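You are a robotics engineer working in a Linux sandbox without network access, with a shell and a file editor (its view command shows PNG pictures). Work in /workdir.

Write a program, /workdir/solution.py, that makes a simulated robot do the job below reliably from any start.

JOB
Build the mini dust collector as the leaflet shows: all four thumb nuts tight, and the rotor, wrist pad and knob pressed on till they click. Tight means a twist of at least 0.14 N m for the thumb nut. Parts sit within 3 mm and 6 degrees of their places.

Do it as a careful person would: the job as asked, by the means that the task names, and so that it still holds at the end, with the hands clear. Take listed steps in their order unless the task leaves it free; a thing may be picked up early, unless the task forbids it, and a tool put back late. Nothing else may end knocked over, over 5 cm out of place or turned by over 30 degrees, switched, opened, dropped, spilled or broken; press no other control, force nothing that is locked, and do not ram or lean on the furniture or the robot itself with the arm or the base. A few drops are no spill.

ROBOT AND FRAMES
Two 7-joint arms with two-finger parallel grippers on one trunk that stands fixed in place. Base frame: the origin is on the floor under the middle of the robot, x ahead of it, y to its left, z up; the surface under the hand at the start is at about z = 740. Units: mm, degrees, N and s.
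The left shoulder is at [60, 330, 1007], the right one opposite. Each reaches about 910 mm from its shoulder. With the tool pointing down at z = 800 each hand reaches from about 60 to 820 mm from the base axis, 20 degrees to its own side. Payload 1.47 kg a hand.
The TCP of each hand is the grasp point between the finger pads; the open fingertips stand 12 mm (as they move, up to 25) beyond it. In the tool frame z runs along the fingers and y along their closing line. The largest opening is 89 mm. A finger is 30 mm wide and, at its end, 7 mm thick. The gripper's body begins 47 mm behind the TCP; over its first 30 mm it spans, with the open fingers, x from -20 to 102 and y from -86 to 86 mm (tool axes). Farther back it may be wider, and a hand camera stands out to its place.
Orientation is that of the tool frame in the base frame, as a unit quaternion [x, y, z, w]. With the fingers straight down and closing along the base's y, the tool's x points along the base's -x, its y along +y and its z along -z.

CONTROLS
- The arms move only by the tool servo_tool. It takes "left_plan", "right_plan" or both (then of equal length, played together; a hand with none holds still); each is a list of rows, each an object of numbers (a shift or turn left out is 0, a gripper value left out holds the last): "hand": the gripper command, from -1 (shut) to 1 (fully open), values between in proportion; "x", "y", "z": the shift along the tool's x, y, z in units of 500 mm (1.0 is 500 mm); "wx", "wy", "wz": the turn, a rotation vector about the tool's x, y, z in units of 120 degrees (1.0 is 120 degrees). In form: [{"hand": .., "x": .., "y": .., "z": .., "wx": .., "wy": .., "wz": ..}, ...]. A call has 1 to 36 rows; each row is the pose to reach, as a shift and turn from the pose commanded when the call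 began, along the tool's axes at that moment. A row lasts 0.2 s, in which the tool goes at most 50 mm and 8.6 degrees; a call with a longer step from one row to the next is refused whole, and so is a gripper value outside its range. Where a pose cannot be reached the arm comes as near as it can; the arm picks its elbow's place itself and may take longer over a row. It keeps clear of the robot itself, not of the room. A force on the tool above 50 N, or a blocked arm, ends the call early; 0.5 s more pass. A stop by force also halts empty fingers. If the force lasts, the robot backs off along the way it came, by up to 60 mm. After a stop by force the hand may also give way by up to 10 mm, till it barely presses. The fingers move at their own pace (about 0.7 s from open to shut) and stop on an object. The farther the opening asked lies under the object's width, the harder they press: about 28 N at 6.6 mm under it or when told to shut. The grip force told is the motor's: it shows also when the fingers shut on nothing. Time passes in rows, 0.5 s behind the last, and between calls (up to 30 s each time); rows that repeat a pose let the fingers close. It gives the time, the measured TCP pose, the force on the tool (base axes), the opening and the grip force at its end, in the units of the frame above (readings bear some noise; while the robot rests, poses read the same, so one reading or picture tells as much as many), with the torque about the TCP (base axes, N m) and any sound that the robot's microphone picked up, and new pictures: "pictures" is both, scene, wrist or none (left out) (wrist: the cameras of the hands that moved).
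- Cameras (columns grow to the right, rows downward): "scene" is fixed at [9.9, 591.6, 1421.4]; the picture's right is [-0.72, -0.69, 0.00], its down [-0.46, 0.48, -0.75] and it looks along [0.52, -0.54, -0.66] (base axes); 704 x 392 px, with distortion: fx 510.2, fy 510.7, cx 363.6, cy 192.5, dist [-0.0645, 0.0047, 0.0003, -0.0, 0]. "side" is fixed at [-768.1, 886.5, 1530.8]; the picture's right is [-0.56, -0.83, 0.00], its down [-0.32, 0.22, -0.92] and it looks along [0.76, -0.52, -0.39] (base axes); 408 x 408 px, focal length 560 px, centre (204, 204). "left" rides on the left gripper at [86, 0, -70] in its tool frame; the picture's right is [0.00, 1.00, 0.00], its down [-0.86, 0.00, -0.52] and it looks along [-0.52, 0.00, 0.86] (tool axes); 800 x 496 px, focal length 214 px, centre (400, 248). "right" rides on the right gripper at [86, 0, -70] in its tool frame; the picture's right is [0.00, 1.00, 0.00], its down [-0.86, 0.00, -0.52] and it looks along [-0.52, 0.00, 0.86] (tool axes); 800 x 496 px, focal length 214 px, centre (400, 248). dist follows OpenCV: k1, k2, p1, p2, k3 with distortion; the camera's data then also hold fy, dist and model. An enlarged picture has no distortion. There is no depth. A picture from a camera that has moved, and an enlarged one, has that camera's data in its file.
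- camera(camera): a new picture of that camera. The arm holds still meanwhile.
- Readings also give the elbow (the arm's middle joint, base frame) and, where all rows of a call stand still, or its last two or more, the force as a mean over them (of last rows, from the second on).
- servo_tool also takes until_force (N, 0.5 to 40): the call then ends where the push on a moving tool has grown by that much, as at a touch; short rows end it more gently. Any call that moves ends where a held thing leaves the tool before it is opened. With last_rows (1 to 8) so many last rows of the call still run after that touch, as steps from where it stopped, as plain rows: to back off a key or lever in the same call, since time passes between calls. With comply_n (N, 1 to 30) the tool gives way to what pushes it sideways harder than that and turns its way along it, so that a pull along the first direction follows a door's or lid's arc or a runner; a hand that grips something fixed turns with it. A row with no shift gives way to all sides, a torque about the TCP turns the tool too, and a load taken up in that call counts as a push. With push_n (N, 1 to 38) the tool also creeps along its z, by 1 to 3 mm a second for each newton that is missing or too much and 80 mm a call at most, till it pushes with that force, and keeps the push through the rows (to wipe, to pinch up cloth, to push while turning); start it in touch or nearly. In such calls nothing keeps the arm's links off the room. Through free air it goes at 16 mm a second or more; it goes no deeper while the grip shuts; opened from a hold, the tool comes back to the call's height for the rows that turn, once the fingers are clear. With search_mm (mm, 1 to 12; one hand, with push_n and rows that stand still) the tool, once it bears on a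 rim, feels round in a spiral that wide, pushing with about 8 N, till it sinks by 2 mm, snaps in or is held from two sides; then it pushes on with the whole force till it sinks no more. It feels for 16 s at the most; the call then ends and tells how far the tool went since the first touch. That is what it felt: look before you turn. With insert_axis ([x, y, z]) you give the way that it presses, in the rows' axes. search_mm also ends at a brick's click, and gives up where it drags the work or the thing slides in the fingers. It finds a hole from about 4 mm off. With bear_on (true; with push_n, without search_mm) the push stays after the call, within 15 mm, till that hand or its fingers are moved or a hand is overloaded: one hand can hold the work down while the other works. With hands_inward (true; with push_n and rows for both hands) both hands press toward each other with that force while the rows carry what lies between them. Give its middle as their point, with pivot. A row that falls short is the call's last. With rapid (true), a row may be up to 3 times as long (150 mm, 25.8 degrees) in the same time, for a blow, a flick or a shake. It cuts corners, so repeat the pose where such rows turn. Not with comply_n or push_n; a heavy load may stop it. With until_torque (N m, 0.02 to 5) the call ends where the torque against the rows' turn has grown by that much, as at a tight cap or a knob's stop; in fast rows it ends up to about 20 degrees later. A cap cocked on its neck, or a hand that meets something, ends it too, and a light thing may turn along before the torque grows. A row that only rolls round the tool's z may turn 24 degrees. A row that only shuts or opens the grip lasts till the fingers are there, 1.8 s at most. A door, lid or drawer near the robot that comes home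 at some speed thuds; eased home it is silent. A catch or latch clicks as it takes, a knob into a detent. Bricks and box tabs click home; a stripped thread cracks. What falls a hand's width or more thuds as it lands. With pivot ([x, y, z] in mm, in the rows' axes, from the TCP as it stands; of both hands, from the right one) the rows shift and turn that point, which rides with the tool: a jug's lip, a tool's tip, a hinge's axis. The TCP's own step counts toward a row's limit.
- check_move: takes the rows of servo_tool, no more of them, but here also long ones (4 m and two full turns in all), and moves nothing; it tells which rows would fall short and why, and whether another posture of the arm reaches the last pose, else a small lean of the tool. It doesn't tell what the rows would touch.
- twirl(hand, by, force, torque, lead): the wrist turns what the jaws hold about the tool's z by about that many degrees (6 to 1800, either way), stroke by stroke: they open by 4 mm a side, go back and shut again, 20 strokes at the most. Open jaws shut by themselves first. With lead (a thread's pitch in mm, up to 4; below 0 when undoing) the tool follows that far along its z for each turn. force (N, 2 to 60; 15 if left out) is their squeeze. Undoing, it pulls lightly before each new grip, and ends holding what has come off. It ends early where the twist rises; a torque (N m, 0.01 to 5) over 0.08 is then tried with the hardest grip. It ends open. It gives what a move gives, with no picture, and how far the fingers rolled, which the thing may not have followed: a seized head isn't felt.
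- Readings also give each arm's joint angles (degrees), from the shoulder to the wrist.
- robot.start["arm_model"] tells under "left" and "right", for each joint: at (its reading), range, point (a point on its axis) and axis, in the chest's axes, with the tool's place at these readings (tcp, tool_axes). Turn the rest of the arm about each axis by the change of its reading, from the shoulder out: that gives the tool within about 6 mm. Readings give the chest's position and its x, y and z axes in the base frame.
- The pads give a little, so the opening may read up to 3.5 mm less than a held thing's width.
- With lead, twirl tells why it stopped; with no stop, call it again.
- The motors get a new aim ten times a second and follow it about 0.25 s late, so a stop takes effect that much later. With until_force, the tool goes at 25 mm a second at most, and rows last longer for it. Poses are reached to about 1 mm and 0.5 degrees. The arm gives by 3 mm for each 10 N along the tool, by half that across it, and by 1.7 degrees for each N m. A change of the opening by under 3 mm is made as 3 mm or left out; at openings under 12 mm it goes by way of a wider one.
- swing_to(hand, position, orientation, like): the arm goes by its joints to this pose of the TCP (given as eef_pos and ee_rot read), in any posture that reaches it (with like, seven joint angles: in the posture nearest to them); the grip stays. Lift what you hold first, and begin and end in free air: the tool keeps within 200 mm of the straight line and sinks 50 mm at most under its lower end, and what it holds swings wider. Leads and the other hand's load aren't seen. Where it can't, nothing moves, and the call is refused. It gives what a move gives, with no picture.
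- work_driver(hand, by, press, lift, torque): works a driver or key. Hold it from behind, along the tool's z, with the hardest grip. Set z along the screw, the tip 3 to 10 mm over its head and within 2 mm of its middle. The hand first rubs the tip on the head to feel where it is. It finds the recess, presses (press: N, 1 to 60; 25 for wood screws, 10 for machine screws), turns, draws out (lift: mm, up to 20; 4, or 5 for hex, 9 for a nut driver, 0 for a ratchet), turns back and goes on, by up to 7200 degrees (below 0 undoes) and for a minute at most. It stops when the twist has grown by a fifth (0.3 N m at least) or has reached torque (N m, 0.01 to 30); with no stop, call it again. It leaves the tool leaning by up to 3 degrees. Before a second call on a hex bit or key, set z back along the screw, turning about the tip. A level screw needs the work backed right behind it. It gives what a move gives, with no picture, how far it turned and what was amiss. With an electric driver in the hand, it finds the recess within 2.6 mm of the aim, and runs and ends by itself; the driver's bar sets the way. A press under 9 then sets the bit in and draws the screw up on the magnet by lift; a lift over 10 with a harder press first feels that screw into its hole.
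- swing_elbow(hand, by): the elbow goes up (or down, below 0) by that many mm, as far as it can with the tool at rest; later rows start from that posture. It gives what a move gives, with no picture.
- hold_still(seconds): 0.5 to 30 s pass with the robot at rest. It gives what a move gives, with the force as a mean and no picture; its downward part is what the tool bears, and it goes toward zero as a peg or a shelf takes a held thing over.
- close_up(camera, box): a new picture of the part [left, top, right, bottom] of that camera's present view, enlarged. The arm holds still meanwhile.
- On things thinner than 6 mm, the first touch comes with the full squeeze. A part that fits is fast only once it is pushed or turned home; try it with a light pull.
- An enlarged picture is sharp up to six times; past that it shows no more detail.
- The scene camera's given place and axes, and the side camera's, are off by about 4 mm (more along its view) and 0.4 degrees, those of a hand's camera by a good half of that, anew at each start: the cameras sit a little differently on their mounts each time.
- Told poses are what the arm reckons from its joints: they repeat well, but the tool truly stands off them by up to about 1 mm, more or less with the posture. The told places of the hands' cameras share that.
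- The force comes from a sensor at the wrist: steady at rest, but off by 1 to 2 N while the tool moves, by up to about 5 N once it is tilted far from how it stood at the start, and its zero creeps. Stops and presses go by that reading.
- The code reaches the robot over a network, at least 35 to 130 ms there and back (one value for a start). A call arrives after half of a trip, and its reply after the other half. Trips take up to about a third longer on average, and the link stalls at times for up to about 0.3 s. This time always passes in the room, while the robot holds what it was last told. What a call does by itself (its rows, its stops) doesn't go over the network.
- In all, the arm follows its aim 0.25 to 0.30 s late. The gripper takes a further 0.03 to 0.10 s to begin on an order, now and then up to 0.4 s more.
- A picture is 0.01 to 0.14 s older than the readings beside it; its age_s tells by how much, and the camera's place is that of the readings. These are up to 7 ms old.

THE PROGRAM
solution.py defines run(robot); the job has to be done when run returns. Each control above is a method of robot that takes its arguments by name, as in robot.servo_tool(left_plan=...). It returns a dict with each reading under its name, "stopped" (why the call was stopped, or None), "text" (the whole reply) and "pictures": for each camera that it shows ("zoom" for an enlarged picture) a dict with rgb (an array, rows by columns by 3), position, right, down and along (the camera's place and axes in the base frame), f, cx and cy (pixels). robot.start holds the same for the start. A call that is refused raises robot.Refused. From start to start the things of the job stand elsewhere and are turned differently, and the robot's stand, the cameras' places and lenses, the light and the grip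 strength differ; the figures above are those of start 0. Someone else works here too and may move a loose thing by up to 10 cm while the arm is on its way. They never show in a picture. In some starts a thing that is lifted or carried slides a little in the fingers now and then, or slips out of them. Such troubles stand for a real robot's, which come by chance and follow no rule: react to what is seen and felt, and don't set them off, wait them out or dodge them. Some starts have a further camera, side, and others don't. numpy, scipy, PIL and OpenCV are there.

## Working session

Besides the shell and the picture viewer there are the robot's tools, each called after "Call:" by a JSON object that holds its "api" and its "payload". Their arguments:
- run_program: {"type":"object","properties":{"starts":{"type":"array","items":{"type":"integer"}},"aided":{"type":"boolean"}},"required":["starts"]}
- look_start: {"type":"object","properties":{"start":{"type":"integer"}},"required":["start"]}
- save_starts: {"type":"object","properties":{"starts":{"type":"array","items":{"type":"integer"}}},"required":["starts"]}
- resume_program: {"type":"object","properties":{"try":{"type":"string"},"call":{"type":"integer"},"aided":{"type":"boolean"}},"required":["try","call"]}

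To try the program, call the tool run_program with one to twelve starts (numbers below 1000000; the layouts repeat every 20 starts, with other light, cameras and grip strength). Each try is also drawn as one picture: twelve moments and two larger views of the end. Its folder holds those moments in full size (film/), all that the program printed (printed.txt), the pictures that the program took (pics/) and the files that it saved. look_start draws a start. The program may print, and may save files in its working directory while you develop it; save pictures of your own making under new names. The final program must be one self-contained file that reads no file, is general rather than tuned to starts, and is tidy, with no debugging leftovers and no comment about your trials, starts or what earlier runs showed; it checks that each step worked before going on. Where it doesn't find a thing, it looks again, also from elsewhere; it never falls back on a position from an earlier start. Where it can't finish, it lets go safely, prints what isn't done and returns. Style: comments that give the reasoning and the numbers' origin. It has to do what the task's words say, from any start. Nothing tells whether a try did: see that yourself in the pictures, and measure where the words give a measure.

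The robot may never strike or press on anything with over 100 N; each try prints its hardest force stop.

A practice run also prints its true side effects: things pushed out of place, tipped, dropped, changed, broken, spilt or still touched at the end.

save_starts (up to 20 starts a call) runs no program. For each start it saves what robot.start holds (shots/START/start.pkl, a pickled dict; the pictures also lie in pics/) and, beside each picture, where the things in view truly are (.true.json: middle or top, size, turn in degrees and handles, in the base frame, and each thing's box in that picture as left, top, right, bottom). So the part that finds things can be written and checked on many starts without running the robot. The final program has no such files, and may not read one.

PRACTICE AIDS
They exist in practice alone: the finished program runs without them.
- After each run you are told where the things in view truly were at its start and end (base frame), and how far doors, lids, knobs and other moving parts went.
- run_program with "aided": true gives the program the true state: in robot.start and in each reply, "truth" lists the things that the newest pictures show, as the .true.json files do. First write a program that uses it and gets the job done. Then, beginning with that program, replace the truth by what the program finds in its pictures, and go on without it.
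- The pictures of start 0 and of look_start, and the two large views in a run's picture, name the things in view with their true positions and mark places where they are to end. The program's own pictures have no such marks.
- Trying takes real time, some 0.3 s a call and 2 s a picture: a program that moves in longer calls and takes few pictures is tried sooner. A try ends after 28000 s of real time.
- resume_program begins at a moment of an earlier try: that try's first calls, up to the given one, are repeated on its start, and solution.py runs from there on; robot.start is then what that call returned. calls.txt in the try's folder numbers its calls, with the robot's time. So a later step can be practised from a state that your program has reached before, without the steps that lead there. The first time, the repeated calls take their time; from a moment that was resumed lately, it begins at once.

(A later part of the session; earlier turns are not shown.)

```bash
cd /workdir && wc -l src/*.py tools/*.py
```

```text
    24 src/00_head.py
    66 src/10_geom.py
   202 src/20_shapes.py
   207 src/30_vision.py
   163 src/40_arm.py
    60 src/50_scene.py
   207 src/55_find.py
    76 src/60_motion.py
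   234 src/70_plan.py
    50 src/dev_log.py
    43 src/ex1.py
    59 src/ex2.py
    87 src/ex3.py
    22 src/ex4.py
    56 src/ex_lib.py
    50 tools/ba.py
    26 tools/ba1.py
    34 tools/ba2.py
    26 tools/ba3.py
    37 tools/ba4.py
    38 tools/ba5.py
    19 tools/calls.py
    47 tools/data.py
    51 tools/dv.py
    27 tools/fake.py
    24 tools/kin.py
    28 tools/lay.py
    11 tools/logm.py
    14 tools/mont.py
  1239 tools/sol.py
    34 tools/t1.py
    23 tools/t2.py
    16 tools/t3.py
    19 tools/t4.py
    10 tools/tab.py
    28 tools/tomo.py
  3357 total
```

```bash
cd /workdir && cat src/00_head.py src/10_geom.py src/20_shapes.py
```

```text
"""Build the mini dust collector in the order of its leaflet.

The leaflet's steps: 1 base, 2 four dampers on the studs, 3 fan frame, 4 four thumb nuts,
5 rotor, 6 cover (its deck over the power block), 7 filter, 8 grille (both with their
middle bar along the box), 9 knob and wrist pad.

Everything is found with the hand cameras. Colour tells roughly where a part lies; its pose
comes from fitting the edges of its measured shape to enlarged pictures. A part is measured
again in the fingers, set in by feel, and then checked in its place.

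Units are mm, degrees, N and N m. A pose is a 4 x 4 matrix.
"""
import itertools
from functools import cached_property, lru_cache

import cv2
import numpy as np
from scipy.spatial import ConvexHull
from scipy.spatial.transform import Rotation


class Trouble(Exception):
    """An attempt did not work; it may be tried again."""


# ---------------------------------------------------------------- geometry

inv = np.linalg.inv
norm = np.linalg.norm


def shift(x=0.0, y=0.0, z=0.0):
    pose = np.eye(4)
    pose[:3, 3] = x, y, z
    return pose


def turn(x=0.0, y=0.0, z=0.0):
    """The turn by a rotation vector."""
    pose = np.eye(4)
    pose[:3, :3] = cv2.Rodrigues(np.radians([x, y, z]))[0]
    return pose


def apply(pose, points):
    return np.asarray(points, float) @ pose[:3, :3].T + pose[:3, 3]


def unit(vectors):
    return vectors / np.maximum(norm(vectors, axis=-1, keepdims=True), 1e-9)


def wrap(angle):
    return (angle + 180) % 360 - 180


def bearing(vector):
    return np.degrees(np.arctan2(vector[1], vector[0]))


def rotvec(pose):
    return Rotation.from_matrix(pose[:3, :3]).as_rotvec(degrees=True)


def yaw_of(pose):
    """The turn about the vertical, read off the y axis (a hand's closing line)."""
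    return wrap(bearing(pose[:3, 1]) - 90)


def tilt_of(pose):
    return np.degrees(np.arccos(np.clip(pose[2, 2], -1, 1)))


def level(pose):
    return shift(*pose[:3, 3]) @ turn(z=yaw_of(pose))


def about(point, motion):
    return shift(*point) @ motion @ shift(*-np.asarray(point))


def grid(*axes):
    return np.stack(np.meshgrid(*axes, indexing="ij"), -1).reshape(-1, len(axes))


def steps(limit, step):
    """Values from -limit to limit, zero among them."""
    count = int(limit / step + 1e-6)
    return np.arange(-count, count + 1) * step


# ---------------------------------------------------------------- shapes

class Body:
    """A convex body: the hull of some points, grown by the radius of its rounded edges."""

    def __init__(self, points, rounding=0.0):
        self.points = np.asarray(points, float)
        self.rounding = rounding
        self.planes = np.unique(ConvexHull(self.points).equations.round(6), axis=0)
        self.middle = self.points.mean(0)
        self.radius = norm(self.points - self.middle, axis=1).max() + rounding

    def heights(self, points):
        """How far the points lie outside each face."""
        return points @ self.planes[:, :3].T + self.planes[:, 3] - self.rounding

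    def hides(self, eye, points, margin):
        """Which lines of sight from the eye to the points pass through the grown body."""
        start = self.heights(eye) - margin
        change = self.heights(points) - margin - start
        cross = -start / np.where(np.abs(change) < 1e-9, 1e-9, change)
        falling = change <= -1e-9
        enter = np.where(falling, cross, 0).max(1)
        leave = np.where(falling, 1, cross).min(1)
        return enter < leave

    def surface(self, spacing=6.0):
        """Points spread over the body's surface."""
        low, high = self.points.min(0) - self.rounding, self.points.max(0) + self.rounding
        points = grid(*[np.linspace(a, b, int((b - a) / spacing) + 2) for a, b in zip(low, high)])
        height = self.heights(points).max(1)
        return np.vstack([self.points, points[(height < 0.1) & (height > -0.7 * spacing)]])

    def outline(self, eye, spacing):
        """Edge samples round the body as the eye sees it."""
        along = unit(self.middle - eye)
        across = unit(np.cross(along, np.eye(3)[np.abs(along).argmin()]))
        seen = (self.points - eye) @ np.column_stack([across, np.cross(along, across), along])
        corners = self.points[ConvexHull(seen[:, :2] / seen[:, 2:]).vertices]
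        edges = chain(np.vstack([corners, corners[:1]]), spacing)
        edges[:, :3] += self.rounding * unit(np.cross(edges[:, 3:], edges[:, :3] - eye))
        return edges


def chain(corners, spacing):
    """Edge samples (a point and a direction in each row) along a line of corners."""
    corners = np.asarray(corners, float)
    sides = np.diff(corners, axis=0)
    ends = np.concatenate([[0], np.cumsum(norm(sides, axis=1))])
    count = max(3, int(ends[-1] / spacing))
    at = (np.arange(count) + 0.5) * ends[-1] / count
    side = np.searchsorted(ends, at) - 1
    way = unit(sides[side])
    return np.hstack([corners[side] + way * (at - ends[side])[:, None], way])


def circle(radius, z, x=0.0, y=0.0, count=48):
    angle = np.linspace(0, 2 * np.pi, count + 1)
    return np.column_stack([x + radius * np.cos(angle), y + radius * np.sin(angle),
                            np.full(count + 1, z)])


def ring(radius, z, x=0.0, y=0.0):
    return chain(circle(radius, z, x, y, 96), max(0.9, radius / 8))


def rectangle(xs, ys, z):
    return chain([(xs[i], ys[j], z) for i, j in ((0, 0), (1, 0), (1, 1), (0, 1), (0, 0))], 4)


def box(xs, ys, zs, rounding=0.0):
    return Body(grid(*[(min(v) + rounding, max(v) - rounding) for v in (xs, ys, zs)]), rounding)


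def drum(radius, zs, x=0.0, y=0.0, rounding=0.0):
    ends = (zs[0] + rounding, zs[1] - rounding)
    return Body(np.vstack([circle(radius - rounding, z, x, y)[1:] for z in ends]), rounding)


class Shape:
    """What the cameras see of a thing and what a hand must keep clear of.

    bodies are solid and show their outline; fillers are solid only; skins show an outline
    only; marks are edge samples that lie on the surface.
    """

    def __init__(self, bodies=(), marks=(), fillers=(), skins=()):
        self.solids = [*bodies, *fillers]
        self.outlined = [*bodies, *skins]
        self.marks = list(marks)
        every = [*self.solids, *skins]
        low = np.min([b.points.min(0) - b.rounding for b in every], axis=0)
        high = np.max([b.points.max(0) + b.rounding for b in every], axis=0)
        self.corners = grid(*zip(low, high))
        self.middle = (low + high) / 2
        self.size = high - low
        self.radius = max(norm((b.points - self.middle)[:, :2], axis=1).max() + b.rounding
                          for b in every)

    @cached_property
    def surface(self):
        return np.vstack([body.surface() for body in self.solids])

    def hides(self, eye, points, margin):
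        hidden = np.zeros(len(points), bool)
        for body in self.solids:
            # The faces of a rounded body meet in corners that the body itself lacks.
            hidden |= body.hides(eye, points, margin - 0.45 * body.rounding)
        return hidden

    def edges(self, eye):
        edges = np.vstack([b.outline(eye, np.clip(b.radius / 14, 0.9, 4)) for b in self.outlined]
                          + self.marks)
        return edges[~self.hides(eye, edges[:, :3], -0.15)]


# The parts' sizes are measured from calibrated pictures. Each part's origin is the middle of
# its foot; y runs along the box, from the power block or deck toward the fan.
BOTH = np.array([-1, 1])
FAN_Y = 22.0
HOLES = grid(41.25 * BOTH, 41.25 * BOTH)
STUDS = HOLES + [0, FAN_Y]
STUD_TOP = 54.0
MAT_HEIGHT = 6.0

PLATE = box(70 * BOTH, 92.5 * BOTH, (0, 8))
POWER_BLOCK = box(33 * BOTH, (-75.3, -42.3), (8, 22.3), 0.8)
LIPS = ([box((60 * s, 66.6 * s), 79 * BOTH, (8, 16)) for s in BOTH]
        + [box(57 * BOTH, (82.6 * s, 89.1 * s), (8, 16)) for s in BOTH])
STUD_BODIES = [Body(np.vstack([circle(r, z, x, y, 24)[1:]
                               for r, z in ((2.95, 12), (2.95, 52), (2.2, STUD_TOP))]))
               for x, y in STUDS]
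COVER_WALLS = ([box((57 * s, 70 * s), 92.5 * BOTH, (0, 71)) for s in BOTH]
               + [box(70 * BOTH, ys, (0, 71)) for ys in ((-92.5, -35), (79, 92.5))])
FRAME_WALLS = [Body(apply(turn(z=angle), grid(xs, ys, (0, 20))))
               for start, xs, ys in ((0, (43.2, 49), (-49, 49)), (45, (43.2, 56), (-13, 13)))
               for angle in range(start, 360, 90)]
FILTER_WALLS = [Body(apply(turn(z=angle), grid((52, 56), (-56, 56), (0, 13))))
                for angle in range(0, 360, 90)]
SLAT_EDGES = grid(29 * BOTH, np.arange(-46.5, 47, 3), [3], [1], [0], [0])

SHAPES = {
    "base": Shape([PLATE, POWER_BLOCK, *STUD_BODIES], [ring(7.1, 12, x, y) for x, y in STUDS],
                  LIPS),
    "damper": Shape([drum(8, (0, 12), rounding=0.7)], [ring(3.5, 0), ring(3.5, 12)]),
    "frame": Shape(marks=[ring(43.1, 20), ring(10.6, 16), *[ring(3.75, 20, x, y) for x, y in HOLES]],
                   fillers=[*FRAME_WALLS, drum(12, (0, 16), rounding=1.5)],
                   skins=[box(49 * BOTH, 49 * BOTH, (0, 20), 0.5)]),
    "nut": Shape([drum(11, (3.7, 16), rounding=1), drum(6.8, (0, 4.5), rounding=0.5)],
                 [ring(3.1, 0), ring(3.1, 16), ring(10.65, 16)]),
    "rotor": Shape([drum(17, (13, 28), rounding=1)], [ring(9, 28)], [drum(40, (0, 15))]),
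    "cover": Shape(marks=[rectangle(57 * BOTH, FAN_Y + 57 * BOTH, 71)],
                   fillers=[*COVER_WALLS, box((-43, 7), (-68, -60), (71, 78)),
                            drum(3, (71, 80), 48, -64)],
                   skins=[box(70 * BOTH, 92.5 * BOTH, (0, 71))]),
    "filter": Shape(marks=[rectangle((6 * s, 52 * s), 52 * BOTH, 13) for s in BOTH],
                    fillers=[*FILTER_WALLS, box(6 * BOTH, 56 * BOTH, (0, 13)),
                             box(56 * BOTH, 56 * BOTH, (0, 3))],
                    skins=[box(56 * BOTH, 56 * BOTH, (0, 13), 0.3)]),
    "grille": Shape([box(56 * BOTH, 56 * BOTH, (0, 3)), box(6 * BOTH, 14 * BOTH, (2, 16), 1)],
                    [rectangle((7.1 * s, 51 * s), 51 * BOTH, 3) for s in BOTH] + [SLAT_EDGES]),
    "knob": Shape([drum(12.1, (0, 16), rounding=1.5)], [ring(8.4, 16), ring(3.3, 0)]),
    "pad": Shape([box(42 * BOTH, 15 * BOTH, (0, 16.3), 3.75)]),
    # An A3 sheet that leans back by 30 degrees on a flat foot; y points to its back.
    "leaflet": Shape(fillers=[Body([(x, b, z) for x in (-210, 210) for b in (y, y + 15)
                                    for z in (0, 1 + 1.73 * b)]) for y in range(0, 150, 15)],
                     skins=[Body([(x, y, z) for x in (-211, 211)
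                                  for y, z in ((-3, 0), (0, 2), (150, 260), (153, 260))])]),
}


def fingertip(gap):
    """How far the fingertips stand beyond the TCP: they swing on links 55 mm long."""
    return np.sqrt(55 ** 2 - (gap / 2 - 8.94) ** 2) - 30.4


@lru_cache(maxsize=None)
def hand_shape(gap):
    """The gripper at an opening, in the tool frame, as measured with the hand cameras."""
    y, z = gap / 2, fingertip(gap)
    solids = [box((-24, 24.6), 58 * BOTH, (-80, -47.2))]
    lines = [[(24.67, -14, -47.08), (24.67, 14, -47.08)]]
    for s in BOTH:
        link = [(y + 4, z - 44), (y + 19, z - 44), (y + 34, z - 66), (y + 4, z - 66)]
        solids += [box(15.8 * BOTH, (s * y, s * (y + 6.9)), (z - 48, z), 1.5),
                   box(8 * BOTH, (s * (y + 7), s * (y + 13.9)), (z - 48, z - 10)),
                   Body([(x, s * a, b) for x in (-14, 14) for a, b in link]),
                   box(8 * BOTH, (s * 20, s * min(88, y + 60)), (-80, z - 64))]
        edges = [[(16.1, 6.95, -6), (16.1, 6.95, -17)], [(14.9, 2.9, -0.96), (14.9, 5.6, -0.96)],
                 [(8.1, 13.93, -16), (8.1, 13.93, -26)], [(10, 0.03, -1.12), (-10, 0.03, -1.12)],
                 [(-14.44, 0.03, -7), (-14.44, 0.03, -37)]]
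        if gap < 50:
            edges.append([(8.37, 20.5, -46.96), (8.37, 26.5, -52.96)])
        lines += list((np.array(edges) + [0, y, z]) * [1, s, 1])
    return Shape(marks=[chain(line, 1) for line in lines], fillers=solids)



# What lies behind the gripper: its housing, the camera and the wrist.
WRIST = Shape(fillers=[box(38 * BOTH, 62 * BOTH, (-150, -80)), drum(50, (-300, -150)),
                       box((30, 116), 26 * BOTH, (-125, -60))])
```

```bash
cd /workdir && cat src/30_vision.py src/40_arm.py
```

```text
# ---------------------------------------------------------------- pictures and edge fitting

# A hand camera's told place and axes (right, down, along) in the tool frame.
TOLD_MOUNT = shift(85.65, 0, -70.7) @ turn(y=-31.2) @ turn(z=90)
PICTURE_SIZE = np.array([800, 496])
FOCAL_LENGTH = 213.7


def sample(image, pixels):
    flat = pixels.reshape(-1, pixels.shape[-2], 2).astype(np.float32)
    values = cv2.remap(image, flat, None, cv2.INTER_LINEAR, borderMode=cv2.BORDER_REPLICATE)
    return values.reshape(pixels.shape[:-1] + image.shape[2:])


class View:
    """A hand camera's picture, with the tool's pose and what may hide things in it."""

    def __init__(self, picture, mount, gap):
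        told = shift(*picture["position"])
        axes = np.column_stack([picture[k] for k in ("right", "down", "along")])
        told[:3, :3] = Rotation.from_matrix(axes).as_matrix()
        self.tool = told @ inv(TOLD_MOUNT)
        self.pose = self.tool @ mount
        self.gap = gap
        self.focal = picture["f"]
        self.centre = np.array([picture["cx"], picture["cy"]]) - 0.5
        self.rgb = np.asarray(picture["rgb"])
        self.blockers = [(hand_shape(round(gap)), self.tool)]
        self.blurred = {}

    def tones(self, blur):
        """Brightness and two colour differences, which count double: shadows change them less."""
        if blur not in self.blurred:
            mix = np.float32([[0.3, 0.5, 0.2], [2, -2, 0], [1, 1, -2]])
            self.blurred[blur] = cv2.GaussianBlur(np.float32(self.rgb) @ mix.T, (0, 0), blur)
        return self.blurred[blur]

    def project(self, points):
        seen = apply(inv(self.pose), points)
        return self.centre + self.focal * seen[..., :2] / np.maximum(seen[..., 2:], 1)

    def rays(self, pixels):
        flat = (np.asarray(pixels) - self.centre) / self.focal
        return np.concatenate([flat, np.ones_like(flat[..., :1])], -1) @ self.pose[:3, :3].T

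    def scale(self, point):
        """Pixels per mm at a point."""
        return self.focal / max(apply(inv(self.pose), point)[2], 30)

    def mind(self, things, point, radius):
        """Note which of the things may hide something within a radius of a point."""
        sight = unit(point - self.pose[:3, 3])
        self.blockers[1:] = [(thing.shape, thing.pose) for thing in things
                             if norm(np.cross(thing.middle - point, sight))
                             < radius + norm(thing.shape.size) / 2]

    def uncovered(self, placed_shapes):
        """1 for the pixels that none of the shapes cover, else 0."""
        mask = np.ones(self.rgb.shape[:2], np.float32)
        for shape, pose in placed_shapes:
            for body in (*shape.solids, *shape.outlined):
                pixels = np.clip(self.project(apply(pose, body.points)), -9999, 9999)
                cv2.fillConvexPoly(mask, cv2.convexHull(np.int32(pixels.round())), 0)
        return cv2.erode(mask, np.ones((7, 7)))

    def mapped(self, image, height):
        """An image as it falls on a level plane, in every second cell of the map."""
        lens = np.array([[self.focal, 0, self.centre[0]], [0, self.focal, self.centre[1]], [0, 0, 1]])
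        plane = np.array([[0, 2, MAP_CORNER[0]], [2, 0, MAP_CORNER[1]], [0, 0, height], [0, 0, 1]])
        return cv2.warpPerspective(np.float32(image), lens @ inv(self.pose)[:3] @ plane,
                                   tuple(MAP_SIZE[::-1] // 2), flags=cv2.INTER_LINEAR | cv2.WARP_INVERSE_MAP)

    @cached_property
    def nearness(self):
        """A weight for these cells: 1 straight under the camera, less where it looks aslant."""
        x, y = (MAP_CORNER[i] + np.arange(0, MAP_SIZE[i], 2) - self.pose[i, 3] for i in (0, 1))
        return np.float32(1 + np.add.outer(x * x, y * y) / (self.pose[2, 3] - TABLE) ** 2) ** -1.5

    def shows(self, points):
        pixels = self.project(points)
        shown = ((pixels > 4) & (pixels < np.array(self.rgb.shape[1::-1]) - 5)).all(1)
        for shape, pose in self.blockers:
            back = inv(pose)
            shown &= ~shape.hides(apply(back, self.pose[:3, 3]), apply(back, points), 0.3)
        return shown

    def edges(self, shape, pose):
        """The visible edge points of a shape, and the edges' normals in the picture."""
        edges = shape.edges(apply(inv(pose), self.pose[:3, 3]))
        edges = edges[self.shows(apply(pose, edges[:, :3]))]
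        points = apply(pose, edges[:, :3])
        way = self.project(points + 0.01 * edges[:, 3:] @ pose[:3, :3].T) - self.project(points)
        return points, unit(way)[:, ::-1] * [1, -1]

    def nearest_edges(self, pixels, normals, reach):
        """How far along each normal the picture has its edge (NaN where it has none)."""
        offsets = steps(reach + 1.5, 0.5)
        line = pixels[:, None] + normals[:, None] * offsets[:, None]
        aside = normals[:, None, ::-1] * [1, -1]
        profile = sum(sample(self.tones(0.9), line + k * aside) for k in (-2, 0, 2)) / 3
        slope = norm(profile[:, 2:] - profile[:, :-2], axis=2)
        before, here, after = slope[:, :-2], slope[:, 1:-1], slope[:, 2:]
        offsets = offsets[2:-2]
        # Grain alone makes slopes of up to about 2.5 grey levels a pixel.
        merit = (here >= before) * (here > after) * (here > 2.5) * np.sqrt(here)
        merit = merit * np.exp(-(offsets / reach) ** 2)
        best = np.arange(len(pixels)), merit.argmax(1)
        bend = np.minimum(before[best] - 2 * here[best] + after[best], -1e-6)
        found = offsets[best[1]] + 0.25 * (before[best] - after[best]) / bend
        return np.where(merit[best] > 0, found, np.nan)


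def edge_scores(shape, pose, views, moves, step):
    """How well the shape's edges meet the pictures' edges after each of the shifts."""
    total, count = np.zeros(len(moves)), 0
    for view in views:
        points, normals = view.edges(shape, pose)
        if len(points) < 5:
            continue
        thin = slice(None, None, 1 + len(points) // 150)
        points, normals = points[thin], normals[thin]
        blur = float(np.clip(np.round(0.45 * step * view.scale(points.mean(0))), 1, 6))
        pixels = view.project(points + moves[:, None])
        tones = view.tones(blur)
        across, along = (norm(sample(tones, pixels + blur * way) - sample(tones, pixels - blur * way),
                              axis=2) for way in (normals, normals[:, ::-1] * [1, -1]))
        # Saturating, so that many true edges outweigh a few strong wrong ones.
        total += (across / (across + 2 * along + 12)).sum(1)
        count += len(points)
    return total / max(count, 1)


def search_pose(shape, pose, views, moves, step, yaws=(0,)):
    """The best of the given shifts and turns about the vertical, and its score."""
    best = (-1.0, pose)
    for yaw in yaws:
        turned = about(apply(pose, shape.middle), turn(z=yaw)) @ pose
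        scores = edge_scores(shape, turned, views, moves, step)
        if scores.max() > best[0]:
            best = (scores.max(), shift(*moves[scores.argmax()]) @ turned)
    return best


def fit_pose(shape, pose, views, slack, reach=2.0):
    """Draw a shape's edges onto the pictures' edges, from within reach (mm) of them.

    slack tells how far the pose may be off: three shifts and three turns, in base axes.
    Returns the pose and the share of its edge samples that the pictures bear out.
    """
    start, middle = pose, apply(pose, shape.middle)
    stiffness = np.diag(1 / np.asarray(slack, float) ** 2)
    change, share = np.zeros(6), 0.0
    for part in (1, 0.7, 0.45, 0.3, 0.2, 0.1):
        slopes, misses, widths = [], [], []
        for view in views:
            points, normals = view.edges(shape, pose)
            if len(points) < 5:
                continue
            pixels = view.project(points)
            width = max(2.5, part * reach * view.scale(points.mean(0)))
            by_shift = np.column_stack([((view.project(points + 0.01 * axis) - pixels)
                                         * normals).sum(1) / 0.01 for axis in np.eye(3)])
            by_turn = np.radians(np.cross(points - middle - change[:3], by_shift))
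            slopes.append(np.hstack([by_shift, by_turn]))
            misses.append(view.nearest_edges(pixels, normals, width))
            widths.append(np.full(len(points), width))
        if not slopes:
            return start, 0.0
        miss = np.concatenate(misses)
        found = np.isfinite(miss)
        slope, miss, width = np.vstack(slopes)[found], miss[found], np.concatenate(widths)[found]
        step = np.zeros(6)
        for narrowing in (1, 0.6, 0.4, 0.3):
            weight = 1 / (1 + ((miss - slope @ step) / (narrowing * width)) ** 2) ** 2
            # Neighbouring samples err alike, so each counts as good to only 2 pixels.
            weighted = slope.T * weight / 2 ** 2
            step = np.linalg.solve(weighted @ slope + stiffness, weighted @ miss - stiffness @ change)
        change += step
        pose = about(middle, shift(*change[:3]) @ turn(*change[3:])) @ start
        # The told camera places scatter by about 0.2 mm.
        allowed = 0.6 + 0.25 * norm(slope[:, :3], axis=1)
        share = (np.abs(miss - slope @ step) < allowed).sum() / len(found)
    return pose, share


class FingerView(View):
    """A picture of the hand's own fingers, in the tool frame."""

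    def __init__(self, picture, gap):
        super().__init__(picture, TOLD_MOUNT, gap)
        self.pose = TOLD_MOUNT
        self.marks = np.vstack(hand_shape(gap).marks)

    def edges(self, shape, pose):
        points = apply(pose, self.marks[:, :3])
        way = self.project(points + 0.01 * self.marks[:, 3:]) - self.project(points)
        return points, unit(way)[:, ::-1] * [1, -1]


def mount_from_fingers(views):
    """Where the camera truly sits on the hand; it is some mm off its told place."""
    shape = hand_shape(0)
    _, pose = search_pose(shape, np.eye(4), views, grid(steps(10, 1), steps(6, 1), steps(12, 1)), 1)
    pose, share = fit_pose(shape, pose, views, [3, 3, 3, 0.25, 0.25, 0.25], 1.5)
    return inv(pose) @ TOLD_MOUNT, share



# ---------------------------------------------------------------- arms

WIDEST = 88.8
# From the arm model. The wrist joint lies behind the TCP and to one side of the tool's axis.
UPPER_ARM, FOREARM, FOREARM_CRANK = 297.7, 351.2, np.radians(12.7)
WRIST_BEHIND, WRIST_ASIDE = 247.0, 76.0
# Planned poses keep 12 mm from the full stretch, and 25 degrees from the last joint's limit.
ARM_FOLD, ARM_SPAN, WIDEST_ROLL = 175, UPPER_ARM + FOREARM - 12, 150
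STROKE_END = 120


def down(point, yaw=0.0, pitch=0.0):
    """The tool pointing down. At yaw 0 its camera looks ahead; a pitch raises the camera's side."""
    return shift(*point) @ turn(z=yaw) @ turn(y=180 + pitch)


def between(start, goal, step=45.0, full_turns=0):
    """Poses from a start to a goal, each within a row's reach of the one before."""
    swing = wrap(yaw_of(goal) - yaw_of(start)) + 360 * full_turns
    lean = rotvec(inv(turn(z=swing) @ start) @ goal)
    way = goal[:3, 3] - start[:3, 3]
    count = int(max(norm(way) / step, np.hypot(swing, 1.3 * norm(lean)) / 8)) + 1
    return [shift(*t * way) @ about(start[:3, 3], turn(z=t * swing)) @ start @ turn(*t * lean)
            for t in np.arange(1, count + 1) / count]


class Link:
    """Makes the robot's calls and keeps its newest readings."""

    def __init__(self, robot):
        self.robot = robot
        self.readings = robot.start

    def call(self, control, **arguments):
        self.readings = getattr(self.robot, control)(**arguments)
        return self.readings


class Arm:
    def __init__(self, link, side):
        self.link, self.side = link, side
        self.sign = 1 if side == "left" else -1
        start = link.robot.start
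        self.shoulder = np.add(start["chest position"], np.array([60, 330 * self.sign, 0])
                               @ np.array(start["chest axes"]))
        self.aim = self.pose
        self.mount = TOLD_MOUNT
        self.load = self.hold = None

    def read(self, name):
        return np.array(self.link.readings[f"{self.side}_{name}"], float)

    @property
    def pose(self):
        pose = shift(*self.read("eef_pos"))
        pose[:3, :3] = Rotation.from_quat(self.read("ee_rot")).as_matrix()
        return pose

    @property
    def gap(self):
        return float(np.clip(self.read("finger_gap"), 0, WIDEST))

    def surface(self, gap):
        """Points on the hand and on what it holds, in the tool frame."""
        held = [apply(self.hold, self.load.shape.surface)] if self.load else []
        return np.vstack([hand_shape(round(gap)).surface, WRIST.surface, *held])

    def outward(self, point):
        return bearing(np.asarray(point) - self.shoulder)

    def posture(self, pose):
        """With the elbow up: the span to the wrist, the wrist's bend (as a sine) and its roll."""
        axis = pose[:3, 2]
        behind = apply(pose, (0, 0, -WRIST_BEHIND)) - self.shoulder
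        forearm = unit(behind)
        for _ in range(3):
            aside = unit(forearm - axis * (axis @ forearm))
            wrist = behind - WRIST_ASIDE * aside
            span = norm(wrist)
            cosine = (FOREARM ** 2 + span ** 2 - UPPER_ARM ** 2) / (2 * FOREARM * span)
            slope = np.arcsin(wrist[2] / span) - np.arccos(min(cosine, 1)) - FOREARM_CRANK
            out = unit(wrist[:2])
            forearm = np.append(out * np.cos(slope), np.sin(slope))
        bend = axis @ np.append(out * np.sin(slope), -np.cos(slope))
        return span, bend, bearing(aside @ pose[:3, :3])

    def roll(self, pose):
        """About the last joint's angle at a pose: zero with the camera on the far side."""
        return self.posture(pose)[2]

    def strain(self, pose):
        """0 for an easy pose, growing toward the arm's limits, and infinite beyond them."""
        span, bend, roll = self.posture(pose)
        if not ARM_FOLD < span < ARM_SPAN or bend < 0.1 or abs(roll) > WIDEST_ROLL:
            return np.inf
        return max(0, span - ARM_SPAN + 30) / 30 + max(0, abs(roll) - WIDEST_ROLL + 30) / 60

    def path(self, goal, step=45.0, start=None):
        """Poses on the straight way to a goal, turning the way that the last joint can go."""
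        if start is None:
            start, joint = self.aim, self.sign * self.read("joint angles")[6]
            roll = joint + wrap(self.roll(start) - joint)
        else:
            roll = self.roll(start)
        swing = wrap(yaw_of(goal) - yaw_of(start))
        return between(start, goal, step, round((self.roll(goal) - roll - swing) / 360))

    def play(self, poses, gap=None, **options):
        """One servo call through the poses. Returns why it was stopped, or None."""
        rows = []
        for pose in poses:
            change = inv(self.aim) @ pose
            values = np.concatenate([change[:3, 3] / 500, rotvec(change) / 120]).round(7)
            rows.append(dict(zip(("x", "y", "z", "wx", "wy", "wz"), values.tolist())))
            if gap is not None:
                rows[-1]["hand"] = float(np.clip(2 * gap / WIDEST - 1, -1, 1))
        stopped = self.link.call("servo_tool", **{self.side + "_plan": rows}, **options)["stopped"]
        # The commanded pose isn't told; readings scatter round it, so it's drawn halfway to them.
        miss = inv(poses[-1]) @ self.pose
        if not stopped and "push_n" not in options and max(norm(miss[:3, 3]), norm(rotvec(miss))) > 8:
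            stopped = "it fell short"
        self.aim = poses[-1] @ shift(*miss[:3, 3] / 2) @ turn(*rotvec(miss) / 2)
        if stopped or "push_n" in options:
            self.aim = self.pose
        return stopped

    def follow(self, poses, gap=None):
        # Twenty rows turn less than half a turn, so their rotation vectors are unambiguous.
        for first in range(0, len(poses), 20):
            stopped = self.play(between(self.aim, poses[first]) + poses[first + 1:first + 20], gap)
            if stopped:
                raise Trouble(f"the {self.side} arm was stopped: {stopped}")

    def move(self, goal, step=45.0, gap=None):
        self.follow(self.path(goal, step) + [goal], gap)

    def grip(self, gap):
        self.play([self.aim] * 2, gap)

    def look(self, point=None, radius=None):
        """A picture from the hand camera: all of its view, or enlarged round a point."""
        robot = self.link.robot
        if point is None:
            return View(robot.camera(camera=self.side)["pictures"][self.side], self.mount, self.gap)
        seen = apply(inv(self.pose @ self.mount), point)
        centre = PICTURE_SIZE / 2 + FOCAL_LENGTH * seen[:2] / seen[2]
        # An enlargement past six times shows no more.
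        half = max(FOCAL_LENGTH * radius * norm(seen) / seen[2] ** 2, PICTURE_SIZE[1] / 12)
        centre = np.clip(centre, 20, PICTURE_SIZE - 20)
        part = np.clip([centre - half, centre + half], 0, PICTURE_SIZE).astype(int).ravel().tolist()
        return View(robot.close_up(camera=self.side, box=part)["pictures"]["zoom"], self.mount, self.gap)

    def calibrate(self):
        """Find the camera's place on the hand from the fingers' outlines at two openings."""
        views = []
        for gap in (WIDEST, 45, 18):
            self.grip(gap)
            reply = self.link.robot.close_up(camera=self.side, box=[260, 262, 540, 436])
            views.append(FingerView(reply["pictures"]["zoom"], self.gap))
        self.mount, share = mount_from_fingers(views)
        return share
```

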